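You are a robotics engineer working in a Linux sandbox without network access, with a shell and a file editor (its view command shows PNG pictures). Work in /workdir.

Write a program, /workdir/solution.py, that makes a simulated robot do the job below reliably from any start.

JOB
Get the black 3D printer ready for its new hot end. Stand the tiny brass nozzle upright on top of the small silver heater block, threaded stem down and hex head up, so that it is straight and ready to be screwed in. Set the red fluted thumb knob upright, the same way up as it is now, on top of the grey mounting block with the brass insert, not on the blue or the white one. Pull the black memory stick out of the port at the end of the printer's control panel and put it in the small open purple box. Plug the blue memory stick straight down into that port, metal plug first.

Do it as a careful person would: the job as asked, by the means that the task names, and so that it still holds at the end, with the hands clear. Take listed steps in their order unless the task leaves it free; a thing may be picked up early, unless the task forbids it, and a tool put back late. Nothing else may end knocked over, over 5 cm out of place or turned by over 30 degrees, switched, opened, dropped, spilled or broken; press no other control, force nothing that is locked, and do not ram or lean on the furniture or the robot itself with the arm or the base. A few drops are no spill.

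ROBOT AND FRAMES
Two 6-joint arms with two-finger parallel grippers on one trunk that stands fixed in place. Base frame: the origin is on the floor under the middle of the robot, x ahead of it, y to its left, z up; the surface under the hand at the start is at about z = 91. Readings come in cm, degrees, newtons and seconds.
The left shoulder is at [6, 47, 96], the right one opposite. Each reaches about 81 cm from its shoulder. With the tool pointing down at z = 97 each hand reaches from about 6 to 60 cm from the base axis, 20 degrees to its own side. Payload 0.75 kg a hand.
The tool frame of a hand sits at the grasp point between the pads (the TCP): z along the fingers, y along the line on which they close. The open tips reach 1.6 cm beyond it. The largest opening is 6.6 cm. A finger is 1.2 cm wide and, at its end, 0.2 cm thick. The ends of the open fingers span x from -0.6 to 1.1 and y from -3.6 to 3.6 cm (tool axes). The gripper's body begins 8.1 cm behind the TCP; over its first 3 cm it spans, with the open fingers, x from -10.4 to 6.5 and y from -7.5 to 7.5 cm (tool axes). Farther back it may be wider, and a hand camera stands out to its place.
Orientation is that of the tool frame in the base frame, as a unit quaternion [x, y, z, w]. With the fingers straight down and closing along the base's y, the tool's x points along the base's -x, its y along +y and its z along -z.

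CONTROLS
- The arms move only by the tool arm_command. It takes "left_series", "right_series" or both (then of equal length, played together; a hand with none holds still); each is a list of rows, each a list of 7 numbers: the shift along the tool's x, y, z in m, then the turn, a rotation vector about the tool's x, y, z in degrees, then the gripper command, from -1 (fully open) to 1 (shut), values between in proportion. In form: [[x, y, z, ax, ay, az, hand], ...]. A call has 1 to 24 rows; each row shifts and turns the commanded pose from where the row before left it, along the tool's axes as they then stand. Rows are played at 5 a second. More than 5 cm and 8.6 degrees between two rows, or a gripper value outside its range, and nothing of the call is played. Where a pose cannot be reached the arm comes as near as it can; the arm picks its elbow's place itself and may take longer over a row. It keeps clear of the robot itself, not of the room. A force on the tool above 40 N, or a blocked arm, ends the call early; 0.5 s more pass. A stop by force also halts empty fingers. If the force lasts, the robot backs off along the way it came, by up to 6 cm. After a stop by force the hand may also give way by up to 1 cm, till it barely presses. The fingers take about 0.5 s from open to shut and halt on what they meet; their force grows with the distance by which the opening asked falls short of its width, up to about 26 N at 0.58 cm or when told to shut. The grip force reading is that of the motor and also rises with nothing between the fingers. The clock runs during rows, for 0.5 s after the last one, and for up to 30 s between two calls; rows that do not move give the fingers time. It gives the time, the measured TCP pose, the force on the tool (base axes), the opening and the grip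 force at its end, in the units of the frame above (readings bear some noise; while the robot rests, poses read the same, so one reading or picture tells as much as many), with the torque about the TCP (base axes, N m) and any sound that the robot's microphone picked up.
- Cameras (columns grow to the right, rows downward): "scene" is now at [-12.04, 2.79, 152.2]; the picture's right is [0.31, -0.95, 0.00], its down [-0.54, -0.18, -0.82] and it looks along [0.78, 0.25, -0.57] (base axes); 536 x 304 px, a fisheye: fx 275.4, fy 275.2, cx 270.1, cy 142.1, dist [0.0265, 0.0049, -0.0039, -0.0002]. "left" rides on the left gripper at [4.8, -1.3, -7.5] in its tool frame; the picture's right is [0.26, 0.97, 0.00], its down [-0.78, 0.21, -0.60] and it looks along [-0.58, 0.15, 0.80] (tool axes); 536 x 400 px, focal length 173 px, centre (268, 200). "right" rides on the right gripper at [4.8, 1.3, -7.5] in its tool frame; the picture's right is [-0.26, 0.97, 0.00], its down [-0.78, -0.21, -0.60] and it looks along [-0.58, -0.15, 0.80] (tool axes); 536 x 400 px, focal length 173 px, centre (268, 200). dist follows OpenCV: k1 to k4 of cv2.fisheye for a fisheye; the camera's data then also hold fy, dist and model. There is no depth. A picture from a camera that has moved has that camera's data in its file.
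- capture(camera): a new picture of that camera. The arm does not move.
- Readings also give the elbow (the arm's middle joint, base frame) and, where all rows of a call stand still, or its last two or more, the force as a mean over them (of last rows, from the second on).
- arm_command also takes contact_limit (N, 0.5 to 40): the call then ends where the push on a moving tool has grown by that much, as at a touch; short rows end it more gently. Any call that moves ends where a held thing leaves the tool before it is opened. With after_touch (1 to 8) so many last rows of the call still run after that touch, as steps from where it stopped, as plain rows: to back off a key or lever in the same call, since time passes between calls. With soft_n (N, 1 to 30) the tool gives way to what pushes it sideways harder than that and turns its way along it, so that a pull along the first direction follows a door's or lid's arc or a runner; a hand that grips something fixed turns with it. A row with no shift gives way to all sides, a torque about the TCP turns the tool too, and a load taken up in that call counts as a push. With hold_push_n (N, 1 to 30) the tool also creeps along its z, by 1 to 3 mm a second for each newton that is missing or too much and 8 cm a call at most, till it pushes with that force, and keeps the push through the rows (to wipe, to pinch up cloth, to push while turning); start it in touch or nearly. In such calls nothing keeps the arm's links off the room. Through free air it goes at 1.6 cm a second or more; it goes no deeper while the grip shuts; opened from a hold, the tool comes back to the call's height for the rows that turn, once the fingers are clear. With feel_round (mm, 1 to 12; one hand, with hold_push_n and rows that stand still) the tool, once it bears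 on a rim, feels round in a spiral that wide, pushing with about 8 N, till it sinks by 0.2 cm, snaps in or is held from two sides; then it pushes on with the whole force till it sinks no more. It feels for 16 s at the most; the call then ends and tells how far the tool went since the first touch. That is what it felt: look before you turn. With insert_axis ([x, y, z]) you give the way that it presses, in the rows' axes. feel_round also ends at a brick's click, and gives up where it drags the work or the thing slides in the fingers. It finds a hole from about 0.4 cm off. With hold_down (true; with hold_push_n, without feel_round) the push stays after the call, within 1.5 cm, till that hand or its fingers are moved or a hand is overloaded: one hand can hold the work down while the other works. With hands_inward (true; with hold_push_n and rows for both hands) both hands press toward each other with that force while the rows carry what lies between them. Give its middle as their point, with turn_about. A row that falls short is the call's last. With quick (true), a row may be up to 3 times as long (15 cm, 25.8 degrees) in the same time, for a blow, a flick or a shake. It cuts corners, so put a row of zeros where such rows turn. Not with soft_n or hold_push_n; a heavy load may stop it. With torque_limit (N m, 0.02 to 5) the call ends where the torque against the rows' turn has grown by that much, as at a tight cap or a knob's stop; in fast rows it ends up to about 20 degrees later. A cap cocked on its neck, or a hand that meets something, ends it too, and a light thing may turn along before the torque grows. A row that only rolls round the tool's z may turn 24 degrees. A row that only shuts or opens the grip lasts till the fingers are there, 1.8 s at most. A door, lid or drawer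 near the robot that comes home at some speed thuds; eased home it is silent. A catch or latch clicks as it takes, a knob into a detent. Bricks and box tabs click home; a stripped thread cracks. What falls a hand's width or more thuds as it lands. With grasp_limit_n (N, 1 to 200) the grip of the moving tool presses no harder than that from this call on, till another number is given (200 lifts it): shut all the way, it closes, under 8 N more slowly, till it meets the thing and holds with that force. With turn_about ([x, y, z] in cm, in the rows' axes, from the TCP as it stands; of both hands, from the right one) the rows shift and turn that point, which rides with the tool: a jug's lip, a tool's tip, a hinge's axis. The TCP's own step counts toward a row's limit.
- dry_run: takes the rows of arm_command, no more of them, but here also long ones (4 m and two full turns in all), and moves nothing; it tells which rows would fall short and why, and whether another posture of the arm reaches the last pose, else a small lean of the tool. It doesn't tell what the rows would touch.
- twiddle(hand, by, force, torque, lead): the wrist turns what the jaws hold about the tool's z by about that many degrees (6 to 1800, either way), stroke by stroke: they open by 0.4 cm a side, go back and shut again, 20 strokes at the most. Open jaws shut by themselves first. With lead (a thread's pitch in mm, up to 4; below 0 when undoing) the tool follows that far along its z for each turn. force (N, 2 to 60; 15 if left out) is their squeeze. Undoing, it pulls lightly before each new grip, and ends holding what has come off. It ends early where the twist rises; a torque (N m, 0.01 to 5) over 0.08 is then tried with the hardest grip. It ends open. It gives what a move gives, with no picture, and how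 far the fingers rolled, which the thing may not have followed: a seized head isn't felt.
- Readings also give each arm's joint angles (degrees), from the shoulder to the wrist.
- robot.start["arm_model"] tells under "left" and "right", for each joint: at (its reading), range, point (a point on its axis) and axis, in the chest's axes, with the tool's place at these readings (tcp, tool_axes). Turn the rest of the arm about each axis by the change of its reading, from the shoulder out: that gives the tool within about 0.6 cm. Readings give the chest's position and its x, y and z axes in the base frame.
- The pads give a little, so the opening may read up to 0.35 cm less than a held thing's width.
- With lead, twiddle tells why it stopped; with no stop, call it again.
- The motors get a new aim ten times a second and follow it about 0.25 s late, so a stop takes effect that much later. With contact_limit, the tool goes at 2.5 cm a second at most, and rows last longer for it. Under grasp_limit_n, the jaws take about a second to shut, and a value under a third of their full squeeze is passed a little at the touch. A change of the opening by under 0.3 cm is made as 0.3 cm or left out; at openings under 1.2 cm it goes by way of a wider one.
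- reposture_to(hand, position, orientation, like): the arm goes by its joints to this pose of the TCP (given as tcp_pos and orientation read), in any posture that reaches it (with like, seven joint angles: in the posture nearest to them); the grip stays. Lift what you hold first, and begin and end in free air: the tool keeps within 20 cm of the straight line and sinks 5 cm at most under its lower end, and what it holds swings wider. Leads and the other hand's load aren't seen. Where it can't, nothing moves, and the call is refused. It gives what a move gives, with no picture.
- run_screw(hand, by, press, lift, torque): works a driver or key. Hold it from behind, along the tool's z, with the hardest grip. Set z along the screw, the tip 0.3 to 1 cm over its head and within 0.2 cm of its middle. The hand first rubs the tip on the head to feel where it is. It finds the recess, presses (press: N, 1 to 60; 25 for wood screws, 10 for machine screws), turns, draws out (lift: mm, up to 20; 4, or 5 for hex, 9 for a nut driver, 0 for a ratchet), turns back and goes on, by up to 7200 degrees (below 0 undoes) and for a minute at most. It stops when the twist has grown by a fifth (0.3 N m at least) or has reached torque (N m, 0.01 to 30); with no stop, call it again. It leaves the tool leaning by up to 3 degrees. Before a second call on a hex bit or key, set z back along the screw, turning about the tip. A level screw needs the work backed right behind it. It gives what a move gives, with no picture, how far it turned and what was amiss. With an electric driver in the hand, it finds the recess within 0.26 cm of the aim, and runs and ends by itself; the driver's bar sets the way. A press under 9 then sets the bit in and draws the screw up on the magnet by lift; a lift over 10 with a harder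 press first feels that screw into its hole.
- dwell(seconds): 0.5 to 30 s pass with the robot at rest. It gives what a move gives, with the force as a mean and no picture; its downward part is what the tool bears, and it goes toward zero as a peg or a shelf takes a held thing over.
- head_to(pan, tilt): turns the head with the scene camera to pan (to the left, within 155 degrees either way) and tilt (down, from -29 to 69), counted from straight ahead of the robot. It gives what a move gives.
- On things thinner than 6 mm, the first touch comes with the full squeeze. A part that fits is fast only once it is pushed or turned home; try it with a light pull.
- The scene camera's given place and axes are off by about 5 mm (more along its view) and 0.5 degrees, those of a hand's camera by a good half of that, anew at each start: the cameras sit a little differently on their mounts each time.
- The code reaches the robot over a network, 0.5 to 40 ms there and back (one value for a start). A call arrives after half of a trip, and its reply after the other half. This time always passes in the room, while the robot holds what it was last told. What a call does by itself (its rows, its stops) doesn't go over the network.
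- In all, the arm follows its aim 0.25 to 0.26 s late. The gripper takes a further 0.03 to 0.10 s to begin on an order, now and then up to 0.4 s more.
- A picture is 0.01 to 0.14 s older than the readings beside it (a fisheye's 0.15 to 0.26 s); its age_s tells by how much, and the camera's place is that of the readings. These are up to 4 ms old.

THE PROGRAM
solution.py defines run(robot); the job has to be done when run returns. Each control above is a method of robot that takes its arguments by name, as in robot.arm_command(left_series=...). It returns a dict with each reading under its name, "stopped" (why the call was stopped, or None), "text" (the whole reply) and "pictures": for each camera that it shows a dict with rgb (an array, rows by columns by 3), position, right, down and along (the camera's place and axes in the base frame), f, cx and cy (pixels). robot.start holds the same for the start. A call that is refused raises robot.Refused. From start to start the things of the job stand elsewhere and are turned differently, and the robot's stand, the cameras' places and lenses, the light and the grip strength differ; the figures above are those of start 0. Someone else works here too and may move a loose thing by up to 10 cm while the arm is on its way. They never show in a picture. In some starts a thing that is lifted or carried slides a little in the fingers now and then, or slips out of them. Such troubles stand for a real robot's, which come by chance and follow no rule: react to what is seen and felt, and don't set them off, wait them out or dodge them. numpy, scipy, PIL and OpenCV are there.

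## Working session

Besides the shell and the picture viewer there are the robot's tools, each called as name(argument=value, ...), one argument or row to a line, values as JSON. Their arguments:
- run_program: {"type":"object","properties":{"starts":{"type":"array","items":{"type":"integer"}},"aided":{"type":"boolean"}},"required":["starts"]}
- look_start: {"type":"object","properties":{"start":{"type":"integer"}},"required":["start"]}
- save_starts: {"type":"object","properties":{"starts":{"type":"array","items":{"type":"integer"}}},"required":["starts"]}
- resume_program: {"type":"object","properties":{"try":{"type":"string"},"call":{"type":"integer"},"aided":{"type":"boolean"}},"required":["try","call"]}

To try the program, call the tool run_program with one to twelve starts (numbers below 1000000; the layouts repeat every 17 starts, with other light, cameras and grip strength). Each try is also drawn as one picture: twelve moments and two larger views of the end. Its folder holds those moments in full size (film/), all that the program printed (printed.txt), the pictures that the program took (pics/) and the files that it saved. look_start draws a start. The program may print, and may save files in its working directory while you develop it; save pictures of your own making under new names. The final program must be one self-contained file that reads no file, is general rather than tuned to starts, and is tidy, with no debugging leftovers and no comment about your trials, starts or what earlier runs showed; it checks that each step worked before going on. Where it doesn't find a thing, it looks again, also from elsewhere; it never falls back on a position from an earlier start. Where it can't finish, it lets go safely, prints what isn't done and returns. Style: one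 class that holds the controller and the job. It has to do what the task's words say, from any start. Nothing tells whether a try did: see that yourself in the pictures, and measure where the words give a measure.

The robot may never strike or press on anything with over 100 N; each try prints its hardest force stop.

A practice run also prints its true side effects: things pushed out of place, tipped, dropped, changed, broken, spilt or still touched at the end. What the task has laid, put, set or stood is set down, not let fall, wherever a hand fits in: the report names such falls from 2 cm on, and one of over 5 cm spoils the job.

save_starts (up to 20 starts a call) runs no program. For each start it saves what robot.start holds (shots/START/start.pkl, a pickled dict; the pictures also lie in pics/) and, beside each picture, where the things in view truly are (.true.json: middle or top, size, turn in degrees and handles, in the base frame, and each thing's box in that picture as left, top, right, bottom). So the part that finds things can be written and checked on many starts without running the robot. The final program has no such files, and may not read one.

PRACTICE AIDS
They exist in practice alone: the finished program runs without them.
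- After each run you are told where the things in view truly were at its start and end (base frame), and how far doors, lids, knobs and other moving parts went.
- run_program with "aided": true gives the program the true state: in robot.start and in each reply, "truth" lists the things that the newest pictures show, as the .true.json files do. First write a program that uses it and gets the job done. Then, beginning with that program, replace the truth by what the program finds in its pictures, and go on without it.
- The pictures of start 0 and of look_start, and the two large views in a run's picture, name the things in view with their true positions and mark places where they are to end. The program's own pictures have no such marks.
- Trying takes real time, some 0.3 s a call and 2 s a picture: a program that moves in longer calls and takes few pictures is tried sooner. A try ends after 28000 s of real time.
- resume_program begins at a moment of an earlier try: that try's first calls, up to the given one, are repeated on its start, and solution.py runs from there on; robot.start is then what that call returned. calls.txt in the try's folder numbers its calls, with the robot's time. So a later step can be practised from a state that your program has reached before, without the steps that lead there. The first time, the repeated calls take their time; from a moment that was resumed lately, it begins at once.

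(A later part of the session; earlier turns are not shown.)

```bash
cd /workdir; cat dev/src/30_vision.py dev/src/35_bundle.py
```

```text
# ---------------------------------------------------------------- vision

SURE = 0.74  # the merit from which a thing counts as found


def make_view(name, picture):
    """A picture with its colours scaled so that the bench is white, and its lens."""
    image = picture["rgb"].astype(np.float32)
    smooth = cv2.blur(image, (5, 5))
    upper = smooth[:len(smooth) * 2 // 3].reshape(-1, 3)
    level = upper.min(1)
    bench = upper[(level >= 0.8 * np.percentile(level, 97)) & (level >= 0.6 * upper.max(1))]
    white = np.median(bench, 0) if len(bench) else np.full(3, 200.0)
    axes = Rotation.from_matrix(np.transpose([picture[key] for key in ("right", "down", "along")]))
    return SimpleNamespace(
        camera=name, image=image / white.astype(np.float32), size=np.array(image.shape[1::-1]),
        read=frame(axes.as_matrix(), picture["position"]), sightings=[],
        focal=np.array([picture["f"], picture.get("fy", picture["f"])]),
        centre=np.array([picture["cx"], picture["cy"]]) - 0.5,
        fisheye=np.array(picture["dist"]) if picture.get("model") == "fisheye" else None)


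def project(view, points):
    """Pixels at which points of the base frame show."""
    points = (points - view.pose[:3, 3]) @ view.pose[:3, :3]
    flat = points[..., :2] / np.maximum(points[..., 2:], 0.05)
    if view.fisheye is not None:
        radius = np.maximum(norm(flat), 1e-9)
        angle = np.arctan(radius)
        flat = flat * (angle * np.polyval([*view.fisheye[::-1], 1], angle ** 2) / radius)[..., None]
    return flat * view.focal + view.centre


def sight_line(view, pixels):
    """Unit directions in which pixels look."""
    flat = (np.asarray(pixels, float) - view.centre) / view.focal
    if view.fisheye is not None:
        angle = radius = np.maximum(norm(flat), 1e-9)
        for _ in range(5):
            angle = radius / np.polyval([*view.fisheye[::-1], 1], angle ** 2)
        flat = flat * (np.tan(np.minimum(angle, 1.5)) / radius)[..., None]
    return unit(np.concatenate([flat, np.ones_like(flat[..., :1])], -1)) @ view.pose[:3, :3].T


def on_level(view, pixels, height):
    """Where the sight lines of pixels come down to a height."""
    rays, eye = sight_line(view, pixels), view.pose[:3, 3]
    return eye + rays * (height - eye[2]) / np.minimum(rays[..., 2:], -1e-3)


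def in_sight(view, points, screens=()):
    """Which points lie inside the picture and behind none of the screens."""
    pixels = project(view, points)
    inside = ((pixels >= 3) & (pixels <= view.size - 4)).all(-1)
    return inside & ~hidden(screens, view.pose[:3, 3], points) if len(points) else inside


def sample(image, pixels):
    grid = np.asarray(pixels, np.float32).reshape(-1, pixels.shape[-2], 2)
    values = cv2.remap(image, grid, None, cv2.INTER_LINEAR, borderMode=cv2.BORDER_REPLICATE)
    return values.reshape(pixels.shape[:-1] + image.shape[2:])


def likeness(colours, paint):
    """Which colours lie within a paint's range."""
    hue, saturation, value = np.moveaxis(cv2.cvtColor(colours, cv2.COLOR_RGB2HSV), -1, 0)
    hues, saturations, values = (np.transpose(paint[key]) for key in ("hue", "saturation", "value"))
    return ((np.abs((hue - hues[0] + 180) % 360 - 180) <= hues[1]) & (value >= values[0]) & (value <= values[1])
            & (saturation >= saturations[0]) & (saturation <= saturations[1]))


def outline(view, shape, pose, screens=(), spacing=1.5):
    """Points along the visible edges of a shape at a pose, and the share of it that is in sight.

    Each has its place on the shape, its pixel, the outward normal there, the pixel of its
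    part's middle and that part's paint.
    """
    eye, found = apply(invert(pose), view.pose[:3, 3]), []
    for part in shape:
        if part.paint is None:
            continue
        facing = (part.planes @ np.r_[eye, 1] > 0)[part.faces]
        shown = facing[:, 0] != facing[:, 1]
        if not PAINTS[part.paint]["signed"]:
            shown |= facing.all(1) & (np.prod(part.planes[part.faces, :3], 1).sum(1) < 0.5) & (len(part.planes) == 6)
        ends = part.points[part.ends[shown]]
        tips = project(view, apply(pose, ends))
        run = tips[:, 1] - tips[:, 0]
        counts = np.diff(np.round(np.r_[0, np.cumsum(np.minimum(norm(run) / spacing, 25))])).astype(int)
        edge = np.repeat(np.arange(len(ends)), counts)
        share = (np.arange(len(edge)) - (np.cumsum(counts) - counts)[edge] + 0.5) / counts[edge]
        points = ends[edge, 0] + share[:, None] * (ends[edge, 1] - ends[edge, 0])
        pixels, middle = project(view, apply(pose, points)), project(view, apply(pose, part.middle))
        normals = unit(run[edge, ::-1] * (1, -1))
        normals *= np.sign((normals * (pixels - middle)).sum(1, keepdims=True))
        keep = np.ones(len(points), bool)
        for other in shape:
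            if other is not part and len(points):
                entry = crossing(other, eye, points, 0.01)
                merges = other.paint == part.paint and PAINTS[part.paint]["signed"]
                keep &= entry == np.inf if merges else entry > 1 - 0.1 / norm(eye - part.middle)
        shared = {key: np.repeat([value], keep.sum(), 0) for key, value in {**PAINTS[part.paint], "middle": middle}.items()}
        found.append(dict(points=points[keep], pixels=pixels[keep], normals=normals[keep], **shared))
    edges = SimpleNamespace(**{key: np.concatenate([part[key] for part in found]) for key in found[0]})
    visible = in_sight(view, apply(pose, edges.points), screens)
    return select(edges, visible), visible.sum() / max(len(visible), 1)


def select(edges, keep):
    return SimpleNamespace(**{name: values[keep] for name, values in vars(edges).items()})


def trace(view, edges, reach):
    """How far outward each edge point shows in the picture (px), and how strongly."""
    steps = np.arange(-reach - 1, reach + 1.01, 0.5)
    colours = sample(view.image, edges.pixels[:, None] + steps[:, None] * edges.normals[:, None])
    profile = np.einsum("nsc,nc->ns", colours, edges.mix)
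    slope = (profile[:, :-3] - profile[:, 3:]) / 1.5
    slope = np.where(edges.signed[:, None], slope, np.abs(slope))
    steps = (steps[:-3] + steps[3:]) / 2
    best = (slope * np.exp(-0.5 * (steps / reach) ** 2)).argmax(1)
    rows = np.arange(len(best))
    for _ in range(2):
        best = np.clip(best, 1, len(steps) - 2)
        best += (slope[rows, best + 1] > slope[rows, best]).astype(int) - (slope[rows, best - 1] > slope[rows, best])
    best = np.clip(best, 1, len(steps) - 2)
    before, peak, after = (slope[rows, best + k] for k in (-1, 0, 1))
    vertex = 0.5 * (after - before) / np.maximum(2 * peak - before - after, 1e-6)
    return steps[best] + 0.5 * np.clip(vertex, -1, 1), np.where(np.abs(vertex) <= 1, peak, 0)


def misfit(view, edges, pose, tolerance):
    """Weighted misses of traced edge points, and their rates for a twist of the shape."""
    points = apply(pose, edges.points)
    pixels = project(view, points + 1e-3 * np.eye(4, 3, -1)[:, None])
    miss = ((edges.pixels - pixels[0]) * edges.normals).sum(1)
    pull = ((pixels[1:] - pixels[0]) * edges.normals).sum(2).T / 1e-3
    rows = np.c_[pull, np.cross(points, pull), miss]
    weight = edges.weight / (1 + (miss / tolerance) ** 2)
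    rows -= 0.7 * np.outer(edges.signed, (weight * edges.signed) @ rows) / ((weight @ edges.signed) + 1e-9)
    rows *= np.sqrt(weight)[:, None]
    return rows[:, :6], rows[:, 6]


def fit(view, shape, pose, spread, screens=(), reaches=(2.5, 2, 1.5)):
    """Lay a shape's outline on the picture's edges; spread is the doubt in pose (a covariance)."""
    prior, step = np.linalg.inv(spread), np.zeros(6)
    for reach in reaches:
        edges, visible = outline(view, shape, nudge(pose, step), screens)
        if len(edges.points) < 6:
            return None
        offset, strength = trace(view, edges, reach)
        edges.pixels += (offset + edges.inset)[:, None] * edges.normals
        edges.weight = np.clip(strength / 0.06 - 0.4, 0, 1) * min(1, 40 / len(offset)) / 0.5 ** 2
        for _ in range(2):
            rates, miss = misfit(view, edges, nudge(pose, step), reach / 3)
            rates = rates @ adjoint(shift(*pose[:3, 3] + step[:3]))
            step += np.linalg.solve(rates.T @ rates + prior, rates.T @ miss - prior @ step)
    pose = nudge(pose, step)
    miss = ((edges.pixels - project(view, apply(pose, edges.points))) * edges.normals).sum(1)
    ground = sample(view.image, (edges.pixels + 3 * edges.normals)[None])
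    light = float(np.clip(np.median(ground), 0.55, 1)) if edges.shady.mean() > 0.5 else 1.0
    support = np.mean(np.clip(strength / light / 0.06 - 0.4, 0, 1) * np.exp(-0.5 * (miss / 0.8) ** 2))
    inside = likeness(sample(view.image, (0.7 * edges.pixels + 0.3 * edges.middle)[None]), vars(edges))[0]
    around = likeness(1.2 / light * ground, vars(edges))[0]
    score = support * inside.mean() * (1 - 0.7 * np.mean(around & edges.signed))
    return SimpleNamespace(pose=pose, edges=edges, visible=visible, support=support, score=score,
                           strain=step @ prior @ step, spread=np.linalg.inv(rates.T @ rates + prior))


def fit_held(view, load, sunk, angle, length, degrees):
    """Fit a held thing as if it had sunk and swung between the pads, give or take a length and some degrees."""
    pad = view.tool @ shift(*PAD - 0.6 * Z)
    pose = shift(z=-sunk) @ pad @ turn("y", angle * DEG) @ invert(pad) @ view.tool @ load.pose
    axes = adjoint(shift(*-pose[:3, 3]) @ pad)
    spread = axes @ doubt((length, 0.035, length), (0.4, degrees, 0.4)) @ axes.T + doubt((0, 0, length), 0)
    return fit(view, load.thing.held_shape, pose, spread, view.screens, (3, 2, 1.5))


def slide(view, edges, radius):
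    """The shift (px) within a radius at which an outline lies best on edges, and how well."""
    edges = select(edges, slice(None, None, 1 + len(edges.points) // 50))
    steps = np.arange(-int(radius), int(radius) + 1.0)
    shifts = np.stack(np.meshgrid(steps, steps), -1).reshape(-1, 2)
    shifts = shifts[norm(shifts) <= radius]
    pixels = edges.pixels + shifts[:, None]
    change = sample(view.image, pixels - edges.normals) - sample(view.image, pixels + edges.normals)
    slope = (change * edges.mix).sum(2) / 2
    slope = np.where(edges.signed, slope, np.abs(slope))
    score = (slope / (np.abs(slope) + 0.08)).mean(1)
    return shifts[score.argmax()], score.max()


def doubt(length, degrees):
    """Covariance of a pose from its deviations along and about the base's axes."""
    return np.diag(np.r_[np.broadcast_to(length, 3), np.broadcast_to(degrees, 3) * DEG] ** 2)


def scale(view, point):
    """Pixels to a cm at a point."""
    return view.focal[0] / norm(point - view.pose[:3, 3])


def blobs(view, thing, grid, allowed, count=5):
    """Points of a grid on the bench at which a patch of a thing's colour and size shows.

    A shady colour is told from the bench around it, and mostly by its near side.
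    """
    paint = PAINTS["orange" if thing.name == "printer" else thing.shape[0].paint]
    points = grid + apply(thing.rests[0][0], thing.centre)[2] * Z
    pixels = project(view, points)
    colours = sample(cv2.GaussianBlur(view.image, (0, 0), 0.5), pixels)
    plan = (likeness(colours, paint) & ((pixels >= 0) & (pixels < view.size)).all(-1)).astype(np.float32)
    cells = thing.reach / norm(grid[0, 1] - grid[0, 0])
    around = plan
    if paint["shady"]:
        grey = np.clip(colours.mean(2) * 200, 0, 255).astype(np.uint8)
        ground = cv2.medianBlur(grey, int(5 * cells) | 1)
        around = plan * (grey < 0.85 * ground) if paint["signed"] else np.clip(cv2.absdiff(grey, ground) / 16, 0, 1)
        plan = around * plan * (ground > 135)
        points += 1.5 * unit(points - view.pose[:3, 3]) * (1, 1, 0)
    response = cv2.GaussianBlur(plan, (0, 0), 0.6 * cells) - cv2.GaussianBlur(around, (0, 0), 1.5 * cells)
    peaks = (response == cv2.dilate(response, np.ones((int(3 * cells) | 1,) * 2))) & (response > 0.07) & allowed
    return points[peaks][np.argsort(-response[peaks])[:count]]


def bare_bench(view, grid):
    """Which points of a grid show plain bench, with nothing else near them."""
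    pixels = project(view, grid)
    colours = sample(view.image, pixels)
    grey = cv2.GaussianBlur(colours.mean(2), (0, 0), 1)
    plain = (likeness(colours, PAINTS["bench"]) & (np.abs(grey - cv2.GaussianBlur(grey, (0, 0), 4)) < 0.035)
             & ((pixels >= 0) & (pixels < view.size)).all(-1) & (scale(view, grid) > 3))
    return cv2.erode(plain.astype(np.uint8), np.ones((9, 9))) > 0


def match(view, thing, point, ground, screens):
    """The best fit of a thing that rests at the height of ground and shows about at a point.

    Unless it has tumbled, its usual way of resting is favoured.
    """
    pixel, size, fits = project(view, point), scale(view, point), []
    stray = thing.reach * (0.9 if PAINTS[thing.shape[0].paint]["shady"] else 0.6)
    loose = doubt((0.5, 0.5, 0.015 * norm(point - view.pose[:3, 3])), (2, 2, 8))
    for poses in thing.rests:
        height, ranked = ground + apply(poses[0], thing.centre)[2], []
        for pose in poses:
            start = shift(*on_level(view, pixel, height)[:2], ground) @ pose
            edges, visible = outline(view, thing.shape, start, screens)
            if visible > 0.5 and len(edges.points) >= 6:
                step, score = slide(view, edges, min(1.5 + stray * size, 16))
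                ranked.append((score, shift(*on_level(view, pixel + step, height)[:2], ground) @ pose))
        for _, pose in sorted(ranked, key=lambda entry: -entry[0])[:3]:
            found = fit(view, thing.shape, pose, loose, screens, (max(0.4 * size, 2.5), 2.5, 2, 1.5))
            if found and found.visible > 0.45:
                place = on_level(view, project(view, apply(found.pose, thing.centre)), height)
                found.rest = (shift(*place) @ turn("z", pose_error(pose, found.pose)[5])
                              @ shift(*-apply(pose, thing.centre)) @ pose)
                found.score *= 1 if thing.tumbled or poses is thing.rests[0] else 0.78
                fits.append(found)
    return max(fits, key=lambda found: found.score, default=None)


def merit(view, thing, found):
    """How far a fit can be trusted: the more, the nearer and the less hidden the thing."""
    return found.score * min(1, scale(view, found.pose[:3, 3]) / 8, 0.2 + found.visible) ** 0.4
# ---------------------------------------------------------------- calibration
# The motors' readings are some degrees off. The errors of the arms and cameras and the
# places of the things are therefore estimated together, from all outlines seen so far.


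def unknown(*sigma):
    """Numbers to be estimated, expected to be zero within sigma."""
    return SimpleNamespace(value=np.zeros(len(sigma)), sigma=np.array(sigma, float))


def unknown_pose(length, degrees):
    return unknown(*np.broadcast_to(length, 3), *np.broadcast_to(degrees, 3) * DEG)


def arm_errors():
    return SimpleNamespace(zero=unknown(*np.array((1, 1, 1, 1.5, 2.5, 3)) * DEG),
                           base=unknown_pose((0.4, 0.3, 0.2), 0.3), mount=unknown_pose((0.2, 0.2, 0.4), 0.35))


def true_base(arm):
    return shift(*arm.shoulder) @ from_twist(arm.errors.base.value) @ shift(*-arm.shoulder)


def true_frames(arm, joints):
    """Where the links and the tool truly are at these readings."""
    base = true_base(arm)
    return [base @ pose for pose in link_frames(arm, joints + arm.errors.zero.value)]


def readings_for(arm, pose):
    """The joint readings at which the tool truly has a pose (or a stack of them)."""
    return inverse(arm, invert(true_base(arm)) @ pose) - arm.errors.zero.value


def aim_view(view):
    """Set a view's pose by the present estimates, and list how each unknown moves it."""
    if view.arm is None:
        view.pose = view.read @ from_twist(view.mount.value) @ from_twist(view.slack.value)
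        view.links = [(view.mount, adjoint(view.pose)), (view.slack, adjoint(view.pose))]
        return
    errors = view.arm.errors
    frames = true_frames(view.arm, view.joints)
    view.tool = frames[-1] @ shift(z=-15) @ from_twist(view.slack.value) @ shift(z=15)
    view.pose = view.tool @ invert(forward(view.arm, view.joints)) @ view.read @ from_twist(view.mount.value)
    points, axes = joint_lines(frames)
    twists = np.hstack([np.cross(points, axes), axes]).T
    view.links = [(view.mount, adjoint(view.pose)), (view.slack, adjoint(view.tool @ shift(z=-15))),
                  (errors.zero, twists), (errors.base, adjoint(shift(*view.arm.shoulder)))]


def spot(pose, length=(5, 5, 0.02), degrees=(0.2, 0.2, 60)):
    """A place at which something rests; checked_at is the scale at which other ways to rest were last tried."""
    return SimpleNamespace(anchor=pose, pose=pose, error=unknown_pose(length, degrees), checked_at=np.inf)


def links_of(view, place):
    """How each unknown moves a place (or, with none, the fingers) as a view's camera sees it."""
    camera = [(item, -rate) for item, rate in view.links]
    return camera[:1] if place is None else camera + [(place.error, adjoint(shift(*place.pose[:3, 3])))]


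def adjust(views, tolerance):
    """One Gauss-Newton step over all sightings. Returns the unknowns' columns and covariance."""
    columns, items, terms = {}, [], []
    for view in views:
        for place, edges in view.sightings:
            links = links_of(view, place)
            for item, _ in links:
                if id(item) not in columns:
                    columns[id(item)] = 6 * len(items) + np.arange(6)
                    items.append(item)
            rates, miss = misfit(view, edges, view.tool if place is None else place.pose, tolerance)
            rates = rates @ np.hstack([rate for _, rate in links])
            terms.append((np.concatenate([columns[id(item)] for item, _ in links]), rates.T @ rates, rates.T @ miss))
    prior = np.ravel([item.sigma for item in items]) ** -2.0
    matrix, pull = np.diag(prior), -prior * np.ravel([item.value for item in items])
    for where, square, linear in terms:
        matrix[np.ix_(where, where)] += square
        pull[where] += linear
    covariance = np.linalg.inv(matrix)
    for item, step in zip(items, (covariance @ pull).reshape(-1, 6)):
        item.value += step
    for view in views:
        aim_view(view)
        for place, _ in view.sightings:
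            if place is not None:
                place.pose = nudge(place.anchor, place.error.value)
    return SimpleNamespace(columns=columns, covariance=covariance, items=items)


def expected_doubt(estimate, view, place):
    """Covariance of a place's pose relative to a view's camera, about the place's origin."""
    to_origin = adjoint(shift(*-place.pose[:3, 3]))
    links = [(item, to_origin @ rate) for item, rate in links_of(view, place)]
    total = sum(rate * item.sigma ** 2 @ rate.T for item, rate in links if id(item) not in estimate.columns)
    known = [(estimate.columns[id(item)], rate) for item, rate in links if id(item) in estimate.columns]
    if known:
        where, rates = (np.hstack(parts) for parts in zip(*known))
        total = total + rates @ estimate.covariance[np.ix_(where, where)] @ rates.T
    return total
```

```bash
cd /workdir; cat dev/src/40_reach.py; cat dev/hooks.py dev/build.sh dev/e_push.py dev/sum.py
```

```text
# ---------------------------------------------------------------- reach, room and grips

PAD = np.array((0.36, 0.0, 1.6))                             # middle of the fingers' ends, in the tool frame
TIP = block((-0.6, 1.1), (0, 0.25), (1.2, 1.6))              # what bears at a finger's end; more than shows
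SLACK = np.array((0.12, 1.15, 0.25, 0.15, 0.15, 0.15)) * DEG  # half the band in which friction holds a joint
DROOP = np.array((0, 0.95, 0.0, 0, 0, 0)) * DEG              # middle of that band
HOVER = 7.0                                                  # how far off the hand looks before it closes in
LIFT = 2.5                                                   # how much of that way is straight up
NEAR = 1.0                                                   # how much of it is left to the shoulder alone
GAP = 1.1                                                    # how much wider than a thing the fingers open


def make_arm(start, hand):
    arm = arm_geometry(start, hand)
    arm.errors, arm.palm = arm_errors(), palm_shape(hand)
    arm.finger_points, arm.palm_points = scatter([solid(TIP), *fingers_shape(0.0)[::2]], 0.55), scatter(arm.palm, 1.6)
    arm.play, arm.grip, arm.load = np.zeros(6), -1.0, None
    arm.home = np.array((-np.sign(arm.shoulder[1]) * 15, -28, 106, 0, 100, 0)) * DEG
    return arm


def arm_shape(arm):
    """The hand and the two long links as they stand."""
    frames = true_frames(arm, arm.joints)
    links = [moved([solid(block((-4.5, 4.5), (-4.5, 4.5), (-3, length + 3)))], frames[i])[0]
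             for i, length in ((1, arm.upper), (2, arm.fore))]
    return moved(fingers_shape(round(arm.width, 2)) + arm.palm, frames[-1]) + links


def room(arm, joints, widths, obstacles, floor=None):
    """The least room to spare (cm) around an arm, for each of a stack of postures.

    With a floor, the arm's load counts too, and all of it has to stay above that height.
    """
    frames = true_frames(arm, joints)
    finger = arm.finger_points + np.reshape(widths, (-1, 1, 1)) / 2 * Y
    parts = [(apply(frames[-1], points), 0.1 + 0.05 * (PAD[2] - points[..., 2]))
             for points in (finger, finger * (1, -1, 1), arm.palm_points)]
    for i, skip in ((1, 5), (2, 1)):
        parts.append((np.linspace(frames[i][:, :3, 3], frames[i + 1][:, :3, 3], 11, axis=1)[:, skip:], 5.0))
    if arm.load and floor:
        parts.append((apply(frames[-1] @ arm.load.pose, arm.load.thing.body[0].points), 0.3))
    spare = [(distance(obstacles, points.reshape(-1, 3), 7.5 if np.ndim(wanted) == 0 else 3.5)
              .reshape(points.shape[:2]) - wanted).min(1) for points, wanted in parts]
    if floor:
        spare += [points[..., 2].min(1) - floor for points, _ in parts]
    return np.min(spare, 0)


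def effort(arm, joints):
    """How awkward postures are for an arm; inf where they are impossible."""
    _, _, elbow, forearm, wrist, roll = np.moveaxis(joints, -1, 0) / DEG
    poses, corners = true_frames(arm, joints)[-1], np.vstack([part.points for part in arm.palm])
    lowest = (poses[..., 2, :3] @ corners.T).min(-1) + poses[..., 2, 3] - BENCH
    with np.errstate(invalid="ignore"):
        fine = (((joints > arm.limits[:, 0] + 5 * DEG) & (joints < arm.limits[:, 1] - 5 * DEG)).all(-1)
                & (elbow > 17) & (wrist > 14) & (lowest > 0.7))
    cost = ((np.maximum(55 - elbow, 0) / 25) ** 2 + (np.maximum(35 - wrist, 0) / 15) ** 2 + (forearm / 70) ** 2
            + (roll / 130) ** 2 + (np.maximum(2.5 - lowest, 0) / 1.2) ** 2)
    return np.where(fine, cost, np.inf)


def sweep(joints, others):
    """About how far (cm) the hand swings between postures."""
    return (np.abs(np.subtract(others, joints)) * (60, 60, 40, 20, 22, 10)).sum(-1)


def radius_of(arm, joints):
    return norm((forward(arm, joints)[..., :3, 3] - arm.shoulder)[..., :2])


def raised(arm, joints, height):
    """Readings with the hand lifted by the shoulder alone, which near the bench is straight up."""
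    return joints - np.multiply.outer(height / radius_of(arm, joints), (0, 1, 0, 0, 0, 0))


def above(arm, poses, height, slant=0.0):
    """Readings on the way to or from tool poses: straight up at first, then back so that the camera sees the place.

    With a slant, the hand also draws back the way its fingers point, as beside a wall.
    """
    poses = poses.copy()
    poses[..., :2, 3] -= np.expand_dims(slant, -1) * np.clip(height - NEAR, 0, LIFT) * poses[..., :2, 2]
    if height <= LIFT:
        return raised(arm, readings_for(arm, poses), height)
    poses[..., :3, 3] += LIFT * Z + (height - LIFT) * unit(Z - poses[..., :3, 2] - 0.6 * poses[..., :3, 0])
    return readings_for(arm, poses)


def ease(arm, poses, widths, obstacles, slants=0.0):
    """What it costs an arm to work at each tool pose, and to come and go there; inf where it cannot."""
    cost, tightest = effort(arm, readings_for(arm, poses)), np.ones(len(poses))
    for height in (0, NEAR, LIFT, (LIFT + HOVER) / 2, HOVER):
        joints = above(arm, poses, height, slants)
        live = np.isfinite(cost + effort(arm, joints))
        if live.any():
            tightest[live] = np.minimum(tightest[live], room(arm, joints[live], widths[live], obstacles))
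        cost[~live | (tightest < -0.15)] = np.inf
    return cost + 3 * (1 - tightest) ** 2


def pinch(points, yaws, leans, depth):
    """Tool poses that close about points, from every yaw and lean (degrees), with the tips depth beyond them."""
    poses = (turn("z", np.array(yaws)[:, None] * DEG) @ turn("y", (180 - np.array(leans)) * DEG)
             @ shift(*depth * Z - PAD)).reshape(-1, 4, 4)
    return np.concatenate([shift(*point) @ poses for point in points])


def choices(poses, cost=0.0, width=0.0, slant=0.0):
    """A stack of poses, each with a cost and, for grips, the width held and the slant of the way there."""
    zeros = np.zeros(len(poses))
    return SimpleNamespace(poses=poses, cost=cost + zeros, width=width + zeros, slant=slant + zeros)


def grips_of(name):
    """The ways to hold a thing, as tool poses in its frame."""
    if name == "nozzle":
        poses = pinch([(0, 0, 1.35)], range(0, 360, 10), range(-140, 141, 7), 0.55)
        corner = (1 - np.cos(6 * np.arctan2(poses[:, 1, 1], poses[:, 0, 1]) + np.pi)) / 2
        cost = 0.3 * corner + (np.arcsin(poses[:, 2, 0]) / DEG + 20) ** 2 / 40 ** 2
        shy = poses @ shift(z=-0.2)
        shy[:, :3, 3] -= 0.38 * np.sign(poses[:, 2, :1]) * poses[:, :3, 0]
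        return choices(np.concatenate([poses, shy]), np.r_[cost, cost + 0.8], 0.85, np.repeat((0, 1), len(poses)))
    if name == "knob":
        poses = pinch([(0, 0, 0.55)], range(0, 360, 15), range(-56, 57, 7), 0.35)
        return choices(poses, (np.arcsin(poses[:, 2, 0]) / DEG + 10) ** 2 / 45 ** 2, 4.0)
    along = (4.2,) if name == "black stick" else (1.7, 2.0, 3.2)
    poses = pinch([(0, 0, z) for z in along], range(0, 360, 90), range(-180, 180, 6), 0.9)
    return choices(poses, 0.0, np.where(np.abs(poses[:, 0, 1]) > 0.5, 1.8, 0.9))


def tail_grips():
    """The ways to push or pull a stick: by its wide faces, from behind."""
    poses = pinch([(0, 0, 3.9)], (0, 180), range(-36, 37, 6), 0.6)
    return choices(poses, (np.arcsin(poses[:, 2, 0]) / DEG + 15) ** 2 / 25 ** 2, 0.9)


def sharing(grips, arm, other, grip):
    """Those of an arm's grips that leave room for another arm to take the thing by a grip."""
    fingers = [solid(np.vstack([shut.points, wide.points])) for shut, wide in zip(fingers_shape(0.8), fingers_shape(4.4))]
    finger = arm.finger_points + grips.width[:, None, None] / 2 * Y
    points = np.concatenate([finger, finger * (1, -1, 1), np.tile(arm.palm_points, (len(finger), 1, 1))], 1)
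    gaps = distance(moved(fingers + other.palm, grip), apply(grips.poses, points).reshape(-1, 3))
    spare = (gaps.reshape(len(points), -1) - 0.2 * (PAD[2] - points[..., 2])).min(1)
    return select(choices(grips.poses, grips.cost + 25 * np.maximum(0.6 - spare, 0) ** 2, grips.width), spare > 0.1)


def fitting(grips, pose):
    """The grips that close level and from above on a thing at a pose, raised clear of the bench."""
    tools = pose @ grips.poses
    tools[:, 2, 3] += np.maximum(BENCH + 0.08 - apply(tools, TIP)[..., 2].min(1), 0)
    return select(choices(invert(pose) @ tools, grips.cost, grips.width, grips.slant),
                  (np.abs(tools[:, 2, 1]) < 0.1) & (tools[:, 2, 2] < -0.5))


def upright(height):
    """Goals for a thing that is to stand on the middle of another, turned any way."""
    return choices(shift(z=height) @ turn("z", np.arange(0, 360, 10) * DEG))


def laid(thing, height, headings):
    """Goals for a stick that is to be laid down plug first, the flatter the better."""
    poses, costs = [], []
    for slope, roll in itertools.product(range(0, 61, 6), range(0, 360, 90)):
        pose = turn("y", (90 - slope) * DEG) @ turn("z", roll * DEG)
        pose = shift(-2.55, 0, height - apply(pose, thing.body[0].points)[:, 2].min()) @ pose
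        poses.append(turn("z", np.array(headings) * DEG) @ pose)
        costs += [(slope / 22) ** 2] * len(headings)
    return choices(np.concatenate(poses), np.array(costs))


def grounded(thing, pose):
    """A thing's pose, shifted so that it rests at the origin."""
    return shift(*-pose[:2, 3], -apply(pose, thing.body[0].points)[:, 2].min()) @ pose


def on(pose, goals):
    """Goals given in a frame, in the base frame."""
    return choices(pose @ goals.poses, goals.cost)
def tpose(n):
    t = TRUTH.get(n)
    return '%s c%s tilt %s yaw %s z%s' % (n, t['centre'], t.get('tilt'), t.get('yaw'), t.get('foot_top_z')) if t else n + ' ?'
def _st(s, a): return 'tip %s F %s w %.2f' % (apply(s.tool(a), PAD), next((r[a.hand + '_force'] for _, _, r in LOG[::-1] if a.hand + '_force' in r), None), a.width)
wrap('plan', lambda s, p, th, pose, *a: p and (not th.spot or pose is th.spot.pose) and say('plan', th.name, p.arm.hand, '%.1f' % p.cost, 'z', (pose @ p.grip)[:3, 2], 'xz %.1f' % (pose @ p.grip)[2, 0], '->', (p.goal @ p.grip)[:3, 2]))
wrap('settle', lambda s, r, a, g, *x, **k: say('settled', pose_error(s.tool(a) @ shift(*PAD), g @ shift(*PAD)) * [1, 1, 1, 57, 57, 57], _st(s, a)))
wrap('glide', lambda s, r, a, g, *x, **k: say('glided', pose_error(s.tool(a) @ shift(*PAD), g @ shift(*PAD)) * [1, 1, 1, 57, 57, 57], _st(s, a), r or ''))
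wrap('travel', lambda s, r, a, q: say('travelled', a.hand, (a.joints - q) / DEG))
wrap('open_to', lambda s, r, a, w: say('open %.2f' % w, _st(s, a)))
def _pre(s, v, l): l.before = l.pose
def _post(s, r, v, l):
    P = v.tool @ l.pose; t = TRUTH.get(l.thing.name)
    say('load', l.pose is not l.before, 'slid', pose_error(l.before, l.pose) * [1, 1, 1, 57, 57, 57], 'err', terr(l.thing, P), 'tilt %.1f' % (np.arccos(P[2, 2]) / DEG), t and t.get('tilt'))
wrap('sight_load_', _post, _pre)
wrap('find', None, lambda s, th: th.merit < SURE and say('find', th.name, '%.2f' % th.merit))
wrap('sink', lambda s, r, a, d, **k: say('sank %.2f of %.2f' % (r, d), _st(s, a), LOG[-1][2].get(a.hand + '_mean force')))
_sl = Job.sight_load
def _sl2(s, v, l): _pre(s, v, l); _sl(v, l); _post(s, None, v, l)
Job.sight_load = staticmethod(lambda v, l: _sl2(None, v, l))
_sf = Job.sight_foot
def _sf2(s, v, l, z):
    _pre(s, v, l); _sf(v, l, z); P = v.tool @ l.pose; t = TRUTH.get('blue stick')
    say('foot', l.pose is not l.before, 'before', (v.tool @ l.before - s.seat())[:3, 3], 'after', (P - s.seat())[:3, 3], 'axis', P[:2, 2] / DEG, t and (np.subtract(t['centre'], TRUTH['printer']['top']), t['tilt']))
Job.sight_foot = _sf2
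wrap('land', lambda s, r, a, t: say('landed', (s.tool(a) @ a.load.pose - s.seat())[:3, 3], 'aim', (t @ a.load.pose - s.seat())[:2, 3]))

def _sticks(s, *a, **k): say('   truth:', tpose('black stick') if s.things['black stick'].merit < 1 else tpose('blue stick'))
wrap('leave_in_port', _sticks)
wrap('sight_port', lambda s, r, v: say('port', r is not None and ((r[:3, 3] - TRUTH.get('printer', {}).get('top', 0)), (r - s.seat())[:3, 3])))
wrap('sight_plugged', lambda s, r, t: say('plugged at', r is not None and pose_error(s.seat(), r) * [1, 1, 1, 57, 57, 57], tpose(t.name)))
wrap('lower', lambda s, r, a, t: say('   lowered', tpose(a.load.thing.name)))
for _n in ('stands', 'stowed', 'plugged'): wrap(_n, lambda s, r, t, _n=_n: say('==', _n, t.name, r, tpose(t.name)))
for _n in ('stand', 'stow', 'plug', 'hand_over', 'insert', 'pull', 'push_home', 'unload'): wrap(_n, None, lambda s, *a, _n=_n: say('====', _n))
_print = print
def print(*a, **k):
    if 'file' not in k: say('PRINT', *a); sys.exc_info()[0] and say(traceback.format_exc()[-700:])
    _print(*a, **k)
import sys
#!/bin/bash
# build.sh            -> final solution.py ; build.sh dev [experiment.py] -> with logging
cd /workdir
python3 - "$@" <<'P'
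import glob,sys
fs=sorted(glob.glob('dev/src/*.py')); out=''
for f in fs:
    t=open(f).read(); n=int(f.split('/')[-1][:2])
    out+=t+('\n' if n==0 else '\n\n' if n<50 else '')
if len(sys.argv)>1:
    d=open('dev/debug.py').read()
    import os
    h=open('dev/hooks.py').read() if os.path.exists('dev/hooks.py') else ''
    out+=d.replace('#HOOKS',h+(open(sys.argv[2]).read() if len(sys.argv)>2 else ''))
open('solution.py','w').write(out); compile(out,'solution.py','exec'); print(len(out.split('\n')),'lines')
P
def experiment(job):
    arm = job.arms['right']; arm.grip = 1.0; arm.play[1] = 1
    def show(t):
        job.robot.capture(camera='right'); r = job.note(job.robot.dwell(seconds=0.5)); print(t, apply(job.tool(arm), PAD), r['right_force'], r.get('right_mean force'), tpose('blue stick'), r.get('sound'))
    show('start')
    for k in range(7):
        job.sink(arm, 0.25); show('sink %d' % k)
    job.sink(arm, -1.2); show('back')
    job.open_to(arm, 2.0); show('open')
    job.robot.dwell(seconds=3); show('later')
import sys,glob,pickle,re,numpy as np
for d in sorted(sum([glob.glob('/workdir/runs/'+a+'*') for a in sys.argv[1:]],[])):
    L=open(d+'/log.txt').read(); S=pickle.load(open(d+'/state.pkl','rb')); T=S[-1]['truth']
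    if 'printer' not in T: print(d[14:],'unaided', L.count('==== pull')-1); continue
    c=lambda a,b,k='centre':(np.array(T[a]['centre'])-T[b][k]).round(1).tolist() if a in T and b in T else None
    print(d[14:],'noz',c('nozzle','heater'),T['nozzle']['tilt'],'knob',c('knob','grey block'),T['knob']['tilt'],'black',c('black stick','box'),T['black stick']['tilt'],'blue',c('blue stick','printer','top'),T['blue stick']['tilt'],T['blue stick']['yaw'],'rim',L.count('==== pull')-1,'trouble',L.count('PRINT Trouble'))
```

```bash
cd /workdir; cat dev/lg.sh; grep -n "==== insert" runs/018_start43/log.txt; awk '/==== insert/{f=1} f' runs/018_start43/log.txt | cut -c1-190 | grep -v "^.*travelled" | head -120
```

```text
#!/bin/bash
# lg.sh RUN FROM TO
awk -v a=${2:-0} -v b=${3:-99999} '{ if (match($0,/^\[[0-9]+\]/)) n=substr($0,2,RLENGTH-2)+0; if (n>=a && n<=b) print }' /workdir/runs/$1/log.txt | sed -E 's/ (knob|box|grey|nozz|heat|blac|blue)-[0-9.]+//g; s/ +/ /g; s/\[ /[/g; s/ \]/]/g' | cut -c1-${W:-190} | grep -v "travelled\|\] open"
119:[115] ==== insert
232:[215] ==== insert
320:[285] ==== insert
[115] ==== insert
[118] load True slid [ 0.04 -0.   -0.07  0.18  0.91  0.04] err [-0.47 -0.3   0.07] tilt 1.4 1
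[118] view right  prin*0.85[-0.42 -0.3 ] knob*0.95[-0.21 -0.35 -0.03] box-0.81 grey*0.94[-0.24 -0.34 -0.  ] nozz-0.97 heat-0.77
[120] load True slid [ 0.   -0.02  0.    0.11 -0.17  0.07] err [-0.56 -0.25  0.13] tilt 2.6 3
[120] view right  prin*0.85[-0.42 -0.3 ] knob*0.95[-0.21 -0.35 -0.03] box-0.81 grey*0.94[-0.23 -0.34 -0.  ] nozz-0.97 heat-0.77
[120] port (array([-0.43, -0.31,  0.01]), array([-0.01,  0.02,  0.  ]))
[122] settled [ 0.11  0.07 -0.98 -0.81  0.81 -0.17] tip [ 50.83 -15.05 101.6 ] F [-5.0, -4.3, 0.4] w 0.78
[123] sank 0.62 of 0.58 tip [ 50.9  -15.18 100.98] F [-6.3, -5.1, 0.8] w 0.78 None
[126] sank 0.15 of 0.51 tip [ 51.05 -14.9  100.69] F [-4.2, -4.9, 3.5] w 0.78 None
[127] sank 0.01 of 0.25 tip [ 51.06 -14.9  100.68] F [-13.1, -12.9, -1.5] w 0.78 None
[128] sank -0.00 of 0.25 tip [ 51.06 -14.89 100.68] F [-7.3, -6.1, 5.2] w 0.78 None
[128] landed [0.05 0.05 1.05] aim [-0.11 -0.05]
[129] load True slid [ 0.03 -0.01  0.01  0.14 -0.01 -0.01] err [-0.51 -0.3   0.04] tilt 0.6 1
[129] view right  prin-0.85 knob*0.95[-0.2  -0.35 -0.03] box-0.81 grey*0.94[-0.23 -0.34 -0.  ] nozz-0.97 heat-0.77
[129] foot True before [0.03 0.04 1.05] after [0.14 0.03 1.01] axis [-2.28 -0.12] (array([0.1, 0. , 3.6]), 1)
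[129] ==== pull
[130] sank -0.14 of -0.80 tip [ 50.99 -14.87 100.82] F [14.3, 14.1, 1.8] w 0.78 None
[131] sank -0.79 of -0.80 tip [ 50.92 -14.94 101.61] F [10.8, 10.3, -0.1] w 0.78 None
[132] sank -0.82 of -0.80 tip [ 50.86 -15.01 102.43] F [17.4, 16.4, 4.9] w 0.78 None
[133] settled [ 0.08  0.1  -1.09 -0.82  0.57 -0.06] tip [ 50.81 -15.07 101.75] F [-15.4, -12.2, -6.7] w 0.78
[134] sank 0.79 of 0.69 tip [ 50.86 -15.08 100.97] F [-14.9, -13.3, -5.3] w 0.78 None
[138] sank 0.22 of 0.54 tip [ 50.84 -15.08 100.68] F [-13.6, -11.3, -3.9] w 0.78 None
[139] sank 0.01 of 0.25 tip [ 50.86 -15.08 100.67] F [-9.5, -6.6, 2.6] w 0.78 None
[140] sank 0.04 of 0.25 tip [ 50.89 -15.05 100.63] F [-13.1, -12.6, -1.3] w 0.78 None
[140] landed [-0.2  -0.13  0.97] aim [-0.17 -0.05]
[141] load True slid [ 0.02 -0.01 -0.06  0.1   0.62  0.07] err [-0.5  -0.37  0.03] tilt 1.3 2
[141] view right  prin-0.85 knob*0.95[-0.2  -0.36 -0.03] box-0.81 grey*0.94[-0.23 -0.34 -0.  ] nozz-0.97 heat-0.77
[141] foot True before [-0.24 -0.12  1.03] after [-0.18 -0.12  1.01] axis [ 0.26 -0.11] (array([-0.1, -0.1,  3.6]), 2)
[141] ==== pull
[142] sank -0.15 of -0.80 tip [ 50.89 -15.04 100.79] F [12.1, 11.0, -1.0] w 0.78 None
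[143] sank -0.81 of -0.80 tip [ 50.81 -15.11 101.59] F [12.8, 11.3, -0.1] w 0.78 None
[144] sank -0.96 of -0.80 tip [ 50.76 -15.18 102.55] F [16.2, 16.3, 3.8] w 0.78 None
[145] settled [ 0.1   0.01 -1.07 -0.88  0.93  0.37] tip [ 50.86 -14.91 101.71] F [-2.7, -3.8, 3.1] w 0.78
[146] sank 0.70 of 0.67 tip [ 50.95 -14.8  101.01] F [-5.4, -6.4, 0.6] w 0.78 None
[149] sank 0.28 of 0.59 tip [ 50.83 -15.03 100.65] F [-5.1, -5.4, 4.2] w 0.78 None
[150] sank 0.01 of 0.25 tip [ 50.91 -14.98 100.64] F [-14.0, -13.0, -0.2] w 0.78 None
[151] sank 0.00 of 0.25 tip [ 50.92 -14.97 100.64] F [-4.9, -3.8, 8.1] w 0.78 None
[151] landed [-0.13 -0.08  1.  ] aim [-0.1   0.02]
[152] load True slid [ 0.02 -0.02 -0.05  0.05  0.47  0.07] err [-0.56 -0.32  0.05] tilt 0.5 2
[152] view right  prin-0.85 knob*0.95[-0.2  -0.36 -0.03] box-0.81 grey*0.94[-0.23 -0.34  0.  ] nozz-0.97 heat-0.77
[152] foot True before [-0.17 -0.08  1.04] after [-0.17 -0.08  1.02] axis [0.45 0.22] (array([ 0. , -0.1,  3.6]), 2)
[152] ==== pull
[153] sank -0.03 of -0.80 tip [ 50.88 -14.99 100.67] F [10.5, 9.8, 0.3] w 0.78 None
[154] sank -0.65 of -0.80 tip [ 50.85 -15.11 101.32] F [7.8, 6.0, -2.6] w 0.78 None
[155] sank -0.93 of -0.80 tip [ 50.76 -15.11 102.25] F [14.6, 12.2, 3.0] w 0.78 None
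[156] settled [ 0.1   0.13 -0.96 -0.87  0.49 -0.06] tip [ 50.93 -14.95 101.59] F [0.7, 1.9, 5.2] w 0.78
[157] sank 0.79 of 0.56 tip [ 50.94 -14.9  100.8 ] F [0.4, 2.2, 4.6] w 0.78 None
[160] sank 0.10 of 0.44 tip [ 51.06 -14.8  100.67] F [-12.7, -12.9, -2.3] w 0.78 None
[161] sank 0.00 of 0.25 tip [ 51.07 -14.8  100.67] F [-6.1, -4.3, 5.9] w 0.78 None
[162] sank -0.02 of 0.25 tip [ 51.11 -14.77 100.69] F [-12.1, -11.9, 1.3] w 0.78 None
[162] landed [0.06 0.15 1.06] aim [-0.04  0.07]
[163] load True slid [ 0.04  0.02 -0.03  0.02  0.44  0.15] err [-0.59 -0.4   0.08] tilt 0.9 2
[163] view right  prin-0.85 knob*0.95[-0.2  -0.36 -0.03] box-0.81 grey*0.94[-0.23 -0.34  0.  ] nozz-0.97 heat-0.77
[163] foot True before [0.02 0.18 1.08] after [0.17 0.17 1.  ] axis [-2.28 -0.87] (array([0.2, 0.2, 3.6]), 2)
[163] ==== pull
[164] sank -0.01 of -0.80 tip [ 51.04 -14.76 100.7 ] F [12.1, 11.7, -0.1] w 0.78 None
[165] sank -0.46 of -0.80 tip [ 50.87 -14.84 101.16] F [6.8, 7.0, -3.8] w 0.78 None
[166] sank -0.98 of -0.80 tip [ 50.88 -14.92 102.14] F [13.6, 12.9, 2.1] w 0.78 None
[168] settled [ 0.03  0.1  -1.09 -0.77  0.94 -0.19] tip [ 50.93 -14.99 101.77] F [-15.0, -13.2, -7.4] w 0.78
[169] sank 0.29 of 0.69 tip [ 51.01 -15.03 101.48] F [-3.7, -3.0, 2.7] w 0.78 None
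[171] sank 0.57 of 0.80 tip [ 50.97 -14.88 100.62] F [-8.3, -8.2, 0.3] w 0.78 None
[172] sank 0.01 of 0.25 tip [ 51.04 -14.85 100.61] F [-13.6, -12.3, -2.1] w 0.78 None
[173] sank 0.16 of 0.25 tip [ 51.08 -14.84 100.45] F [-7.3, -6.7, 3.1] w 0.78 None
[174] sank 0.08 of 0.25 tip [ 51.1  -14.88 100.37] F [-5.0, -4.3, 5.8] w 0.78 None
[175] sank 0.07 of 0.25 tip [ 51.14 -14.86 100.3 ] F [-10.1, -9.5, 2.4] w 0.78 None
[176] sank 0.10 of 0.25 tip [ 51.16 -14.86 100.2 ] F [-0.3, 0.9, 11.3] w 0.78 None
[177] sank 0.11 of 0.25 tip [ 51.18 -14.87 100.09] F [-8.7, -8.7, 6.9] w 0.78 None
[178] sank 0.02 of 0.25 tip [ 51.19 -14.87 100.07] F [0.1, 0.9, 14.3] w 0.78 None
[179] sank 0.31 of 0.25 tip [ 51.19 -14.86  99.76] F [-4.9, -4.4, 10.4] w 0.78 None
[180] sank 0.08 of 0.25 tip [ 51.21 -14.85  99.68] F [-0.3, 1.3, 15.6] w 0.78 None
[181] sank 0.01 of 0.25 tip [ 51.22 -14.84  99.67] F [-3.4, -1.3, 16.6] w 0.78 None
[181] landed [ 0.13  0.02 -0.01] aim [-0.11  0.01]
[181] ==== push_home
[182] sank -0.00 of 0.25 tip [ 51.22 -14.84  99.67] F [-11.4, -9.1, 13.0] w 0.78 None
[183] sank 0.01 of 0.25 tip [ 51.23 -14.84  99.66] F [-16.7, -14.8, 10.8] w 0.78 None
[184] sank -0.00 of 0.25 tip [ 51.24 -14.83  99.67] F [-11.1, -9.4, 17.2] w 0.78 None
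[185] sank 0.00 of 0.25 tip [ 51.25 -14.82  99.67] F [-13.6, -10.5, 16.9] w 0.78 None
[186] sank 0.02 of 0.25 tip [ 51.24 -14.81  99.65] F [-11.9, -9.3, 22.2] w 0.78 None
[187] load True slid [ 0.01  0.   -0.1   0.14  0.79  0.13] err [-0.46 -0.36  0.05] tilt 1.5 4
[187] view right  prin-0.85 knob*0.95[-0.2  -0.36 -0.04] box-0.81 grey*0.94[-0.23 -0.35  0.  ] nozz-0.97 heat-0.77
[188] sank -0.03 of -0.10 tip [ 51.22 -14.8   99.68] F [-9.0, -7.6, 5.7] w 0.78 None
[189] open 2.00 tip [ 51.19 -14.77  99.69] F [-5.2, -3.5, -3.1] w 1.99
[190]    truth: blue stick c[51.2, -14.5, 99.1] tilt 5 yaw -178.0 z[96.5, 101.8]
[192] view right  prin*0.85[-0.42 -0.3 ] knob*0.95[-0.2  -0.36 -0.04] box-0.81 grey*0.94[-0.23 -0.34  0.  ] nozz-0.97 heat*0.77[-0.21 -0.28  0.06]
[192] plugged at [-0.01 -0.03  0.06 -2.13  5.4   0.72] blue stick c[51.2, -14.5, 99.1] tilt 5 yaw -178.0 z[96.5, 101.8]
[192] == plugged blue stick True blue stick c[51.2, -14.5, 99.1] tilt 5 yaw -178.0 z[96.5, 101.8]
[195] view left F prin-0.85 knob*0.95[-0.21 -0.36 -0.03] box-0.81 grey*0.94[-0.23 -0.34  0.  ] nozz*0.97[-0.2  -0.3   0.02] heat*0.78[-0.2  -0.28  0.06]
[197] view left  prin-0.85 knob*0.95[-0.22 -0.36 -0.03] box-0.81 grey*0.94[-0.23 -0.34  0.  ] nozz-0.97 heat-0.78
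[197] == stands nozzle True nozzle c[52.8, 7.6, 93.1] tilt 0 yaw -159.0 z[92.1, 94.1]
[197] == stands knob True knob c[59.7, -0.5, 94.0] tilt 0 yaw 45.0 z[93.0, 95.0]
[200] view right  prin*0.85[-0.42 -0.3 ] knob*0.95[-0.22 -0.36 -0.03] box*0.81[-0.37 -0.26  0.  ] grey*0.94[-0.24 -0.34  0.  ] nozz*0.97[-0.21 -0.3   0.02] heat*0.78[-0.21 -0.28  0.06]
[200] == stowed black stick True black stick c[39.5, -18.8, 92.3] tilt 90 yaw -17.0 z[91.4, 93.2]
[202] view right  prin*0.85[-0.42 -0.3 ] knob*0.95[-0.22 -0.36 -0.03] box-0.81 grey*0.94[-0.24 -0.34  0.  ] nozz-0.97 heat-0.78
[202] plugged at [-0.11 -0.1   0.55  0.    1.47  2.11] blue stick c[51.2, -14.5, 99.1] tilt 5 yaw -178.0 z[96.5, 101.8]
[202] == plugged blue stick False blue stick c[51.2, -14.5, 99.1] tilt 5 yaw -178.0 z[96.5, 101.8]
[202] ==== plug
[203] open 3.60 tip [ 48.49 -16.7  106.79] F [-13.6, -9.8, -8.2] w 3.61
[205] view right  prin*0.85[-0.42 -0.3 ] knob*0.95[-0.22 -0.36 -0.03] box-0.81 grey*0.94[-0.24 -0.34  0.  ] nozz-0.97 heat-0.78
[208] settled [ 0.08 -0.05 -0.81 -1.15  0.39  0.31] tip [ 50.8 -14.9 100.7] F [-0.9, 0.0, 2.7] w 3.61
[209] sank 0.52 of 0.56 tip [ 50.71 -15.01 100.19] F [-4.4, -3.7, 3.0] w 3.61 None
[210] sank 0.18 of 0.30 tip [ 50.76 -15.08 100.01] F [1.7, 2.0, 6.1] w 3.61 None
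[211] open 0.00 tip [ 50.76 -14.99  99.95] F [-7.8, -8.0, 0.9] w 0.81
[211] ==== pull
[212] sank -0.03 of -0.80 tip [ 50.73 -14.98  99.99] F [17.5, 16.4, -0.6] w 0.78 None
[213] sank -0.03 of -0.80 tip [ 50.71 -15.02 100.02] F [18.9, 16.3, -4.8] w 0.78 None
[214] sank -1.82 of -0.80 tip [ 50.52 -15.27 101.84] F [2.3, 2.1, -7.8] w 0.78 None
[215] ==== insert
[217] load True slid [-0.08  0.01 -0.13  0.13  0.32  0.17] err [-0.6  -0.28  0.14] tilt 0.4 4
[217] view right  prin*0.85[-0.42 -0.31] knob*0.95[-0.22 -0.36 -0.03] box-0.81 grey*0.94[-0.24 -0.34  0.  ] nozz-0.97 heat-0.78
[219] load True slid [ 0.03  0.01 -0.02  0.02  0.42  0.17] err [-0.62 -0.28  0.15] tilt 2.6 3
[219] view right  prin*0.85[-0.42 -0.31] knob*0.95[-0.22 -0.36 -0.03] box-0.81 grey*0.94[-0.24 -0.34  0.  ] nozz-0.97 heat-0.78
[219] port (array([-0.42, -0.32,  0.01]), array([-0.  ,  0.01,  0.  ]))
[220] settled [ 0.03  0.11 -1.17 -0.66  0.88 -0.17] tip [ 50.62 -15.12 101.98] F [1.3, 2.7, 6.4] w 0.78
[221] sank 0.87 of 0.77 tip [ 50.73 -15.19 101.11] F [-2.4, -2.5, 4.2] w 0.78 None
[223] sank 0.02 of 0.44 tip [ 50.65 -15.06 100.93] F [-11.7, -11.0, 0.8] w 0.78 None
[224] sank 0.00 of 0.25 tip [ 50.66 -15.05 100.93] F [-4.5, -4.3, 7.0] w 0.78 None
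[225] sank 0.01 of 0.25 tip [ 50.67 -15.02 100.92] F [-12.0, -10.1, 3.4] w 0.78 None
[225] landed [-0.08 -0.05  1.11] aim [-0.1  -0.06]
[226] load True slid [-0.01 -0.05 -0.04  0.29  0.2  -0.11] err [-0.6  -0.34  0.16] tilt 0.3 3
[226] view right  prin-0.85 knob*0.95[-0.22 -0.36 -0.03] box-0.81 grey*0.94[-0.24 -0.34  0.  ] nozz-0.97 heat-0.78
```

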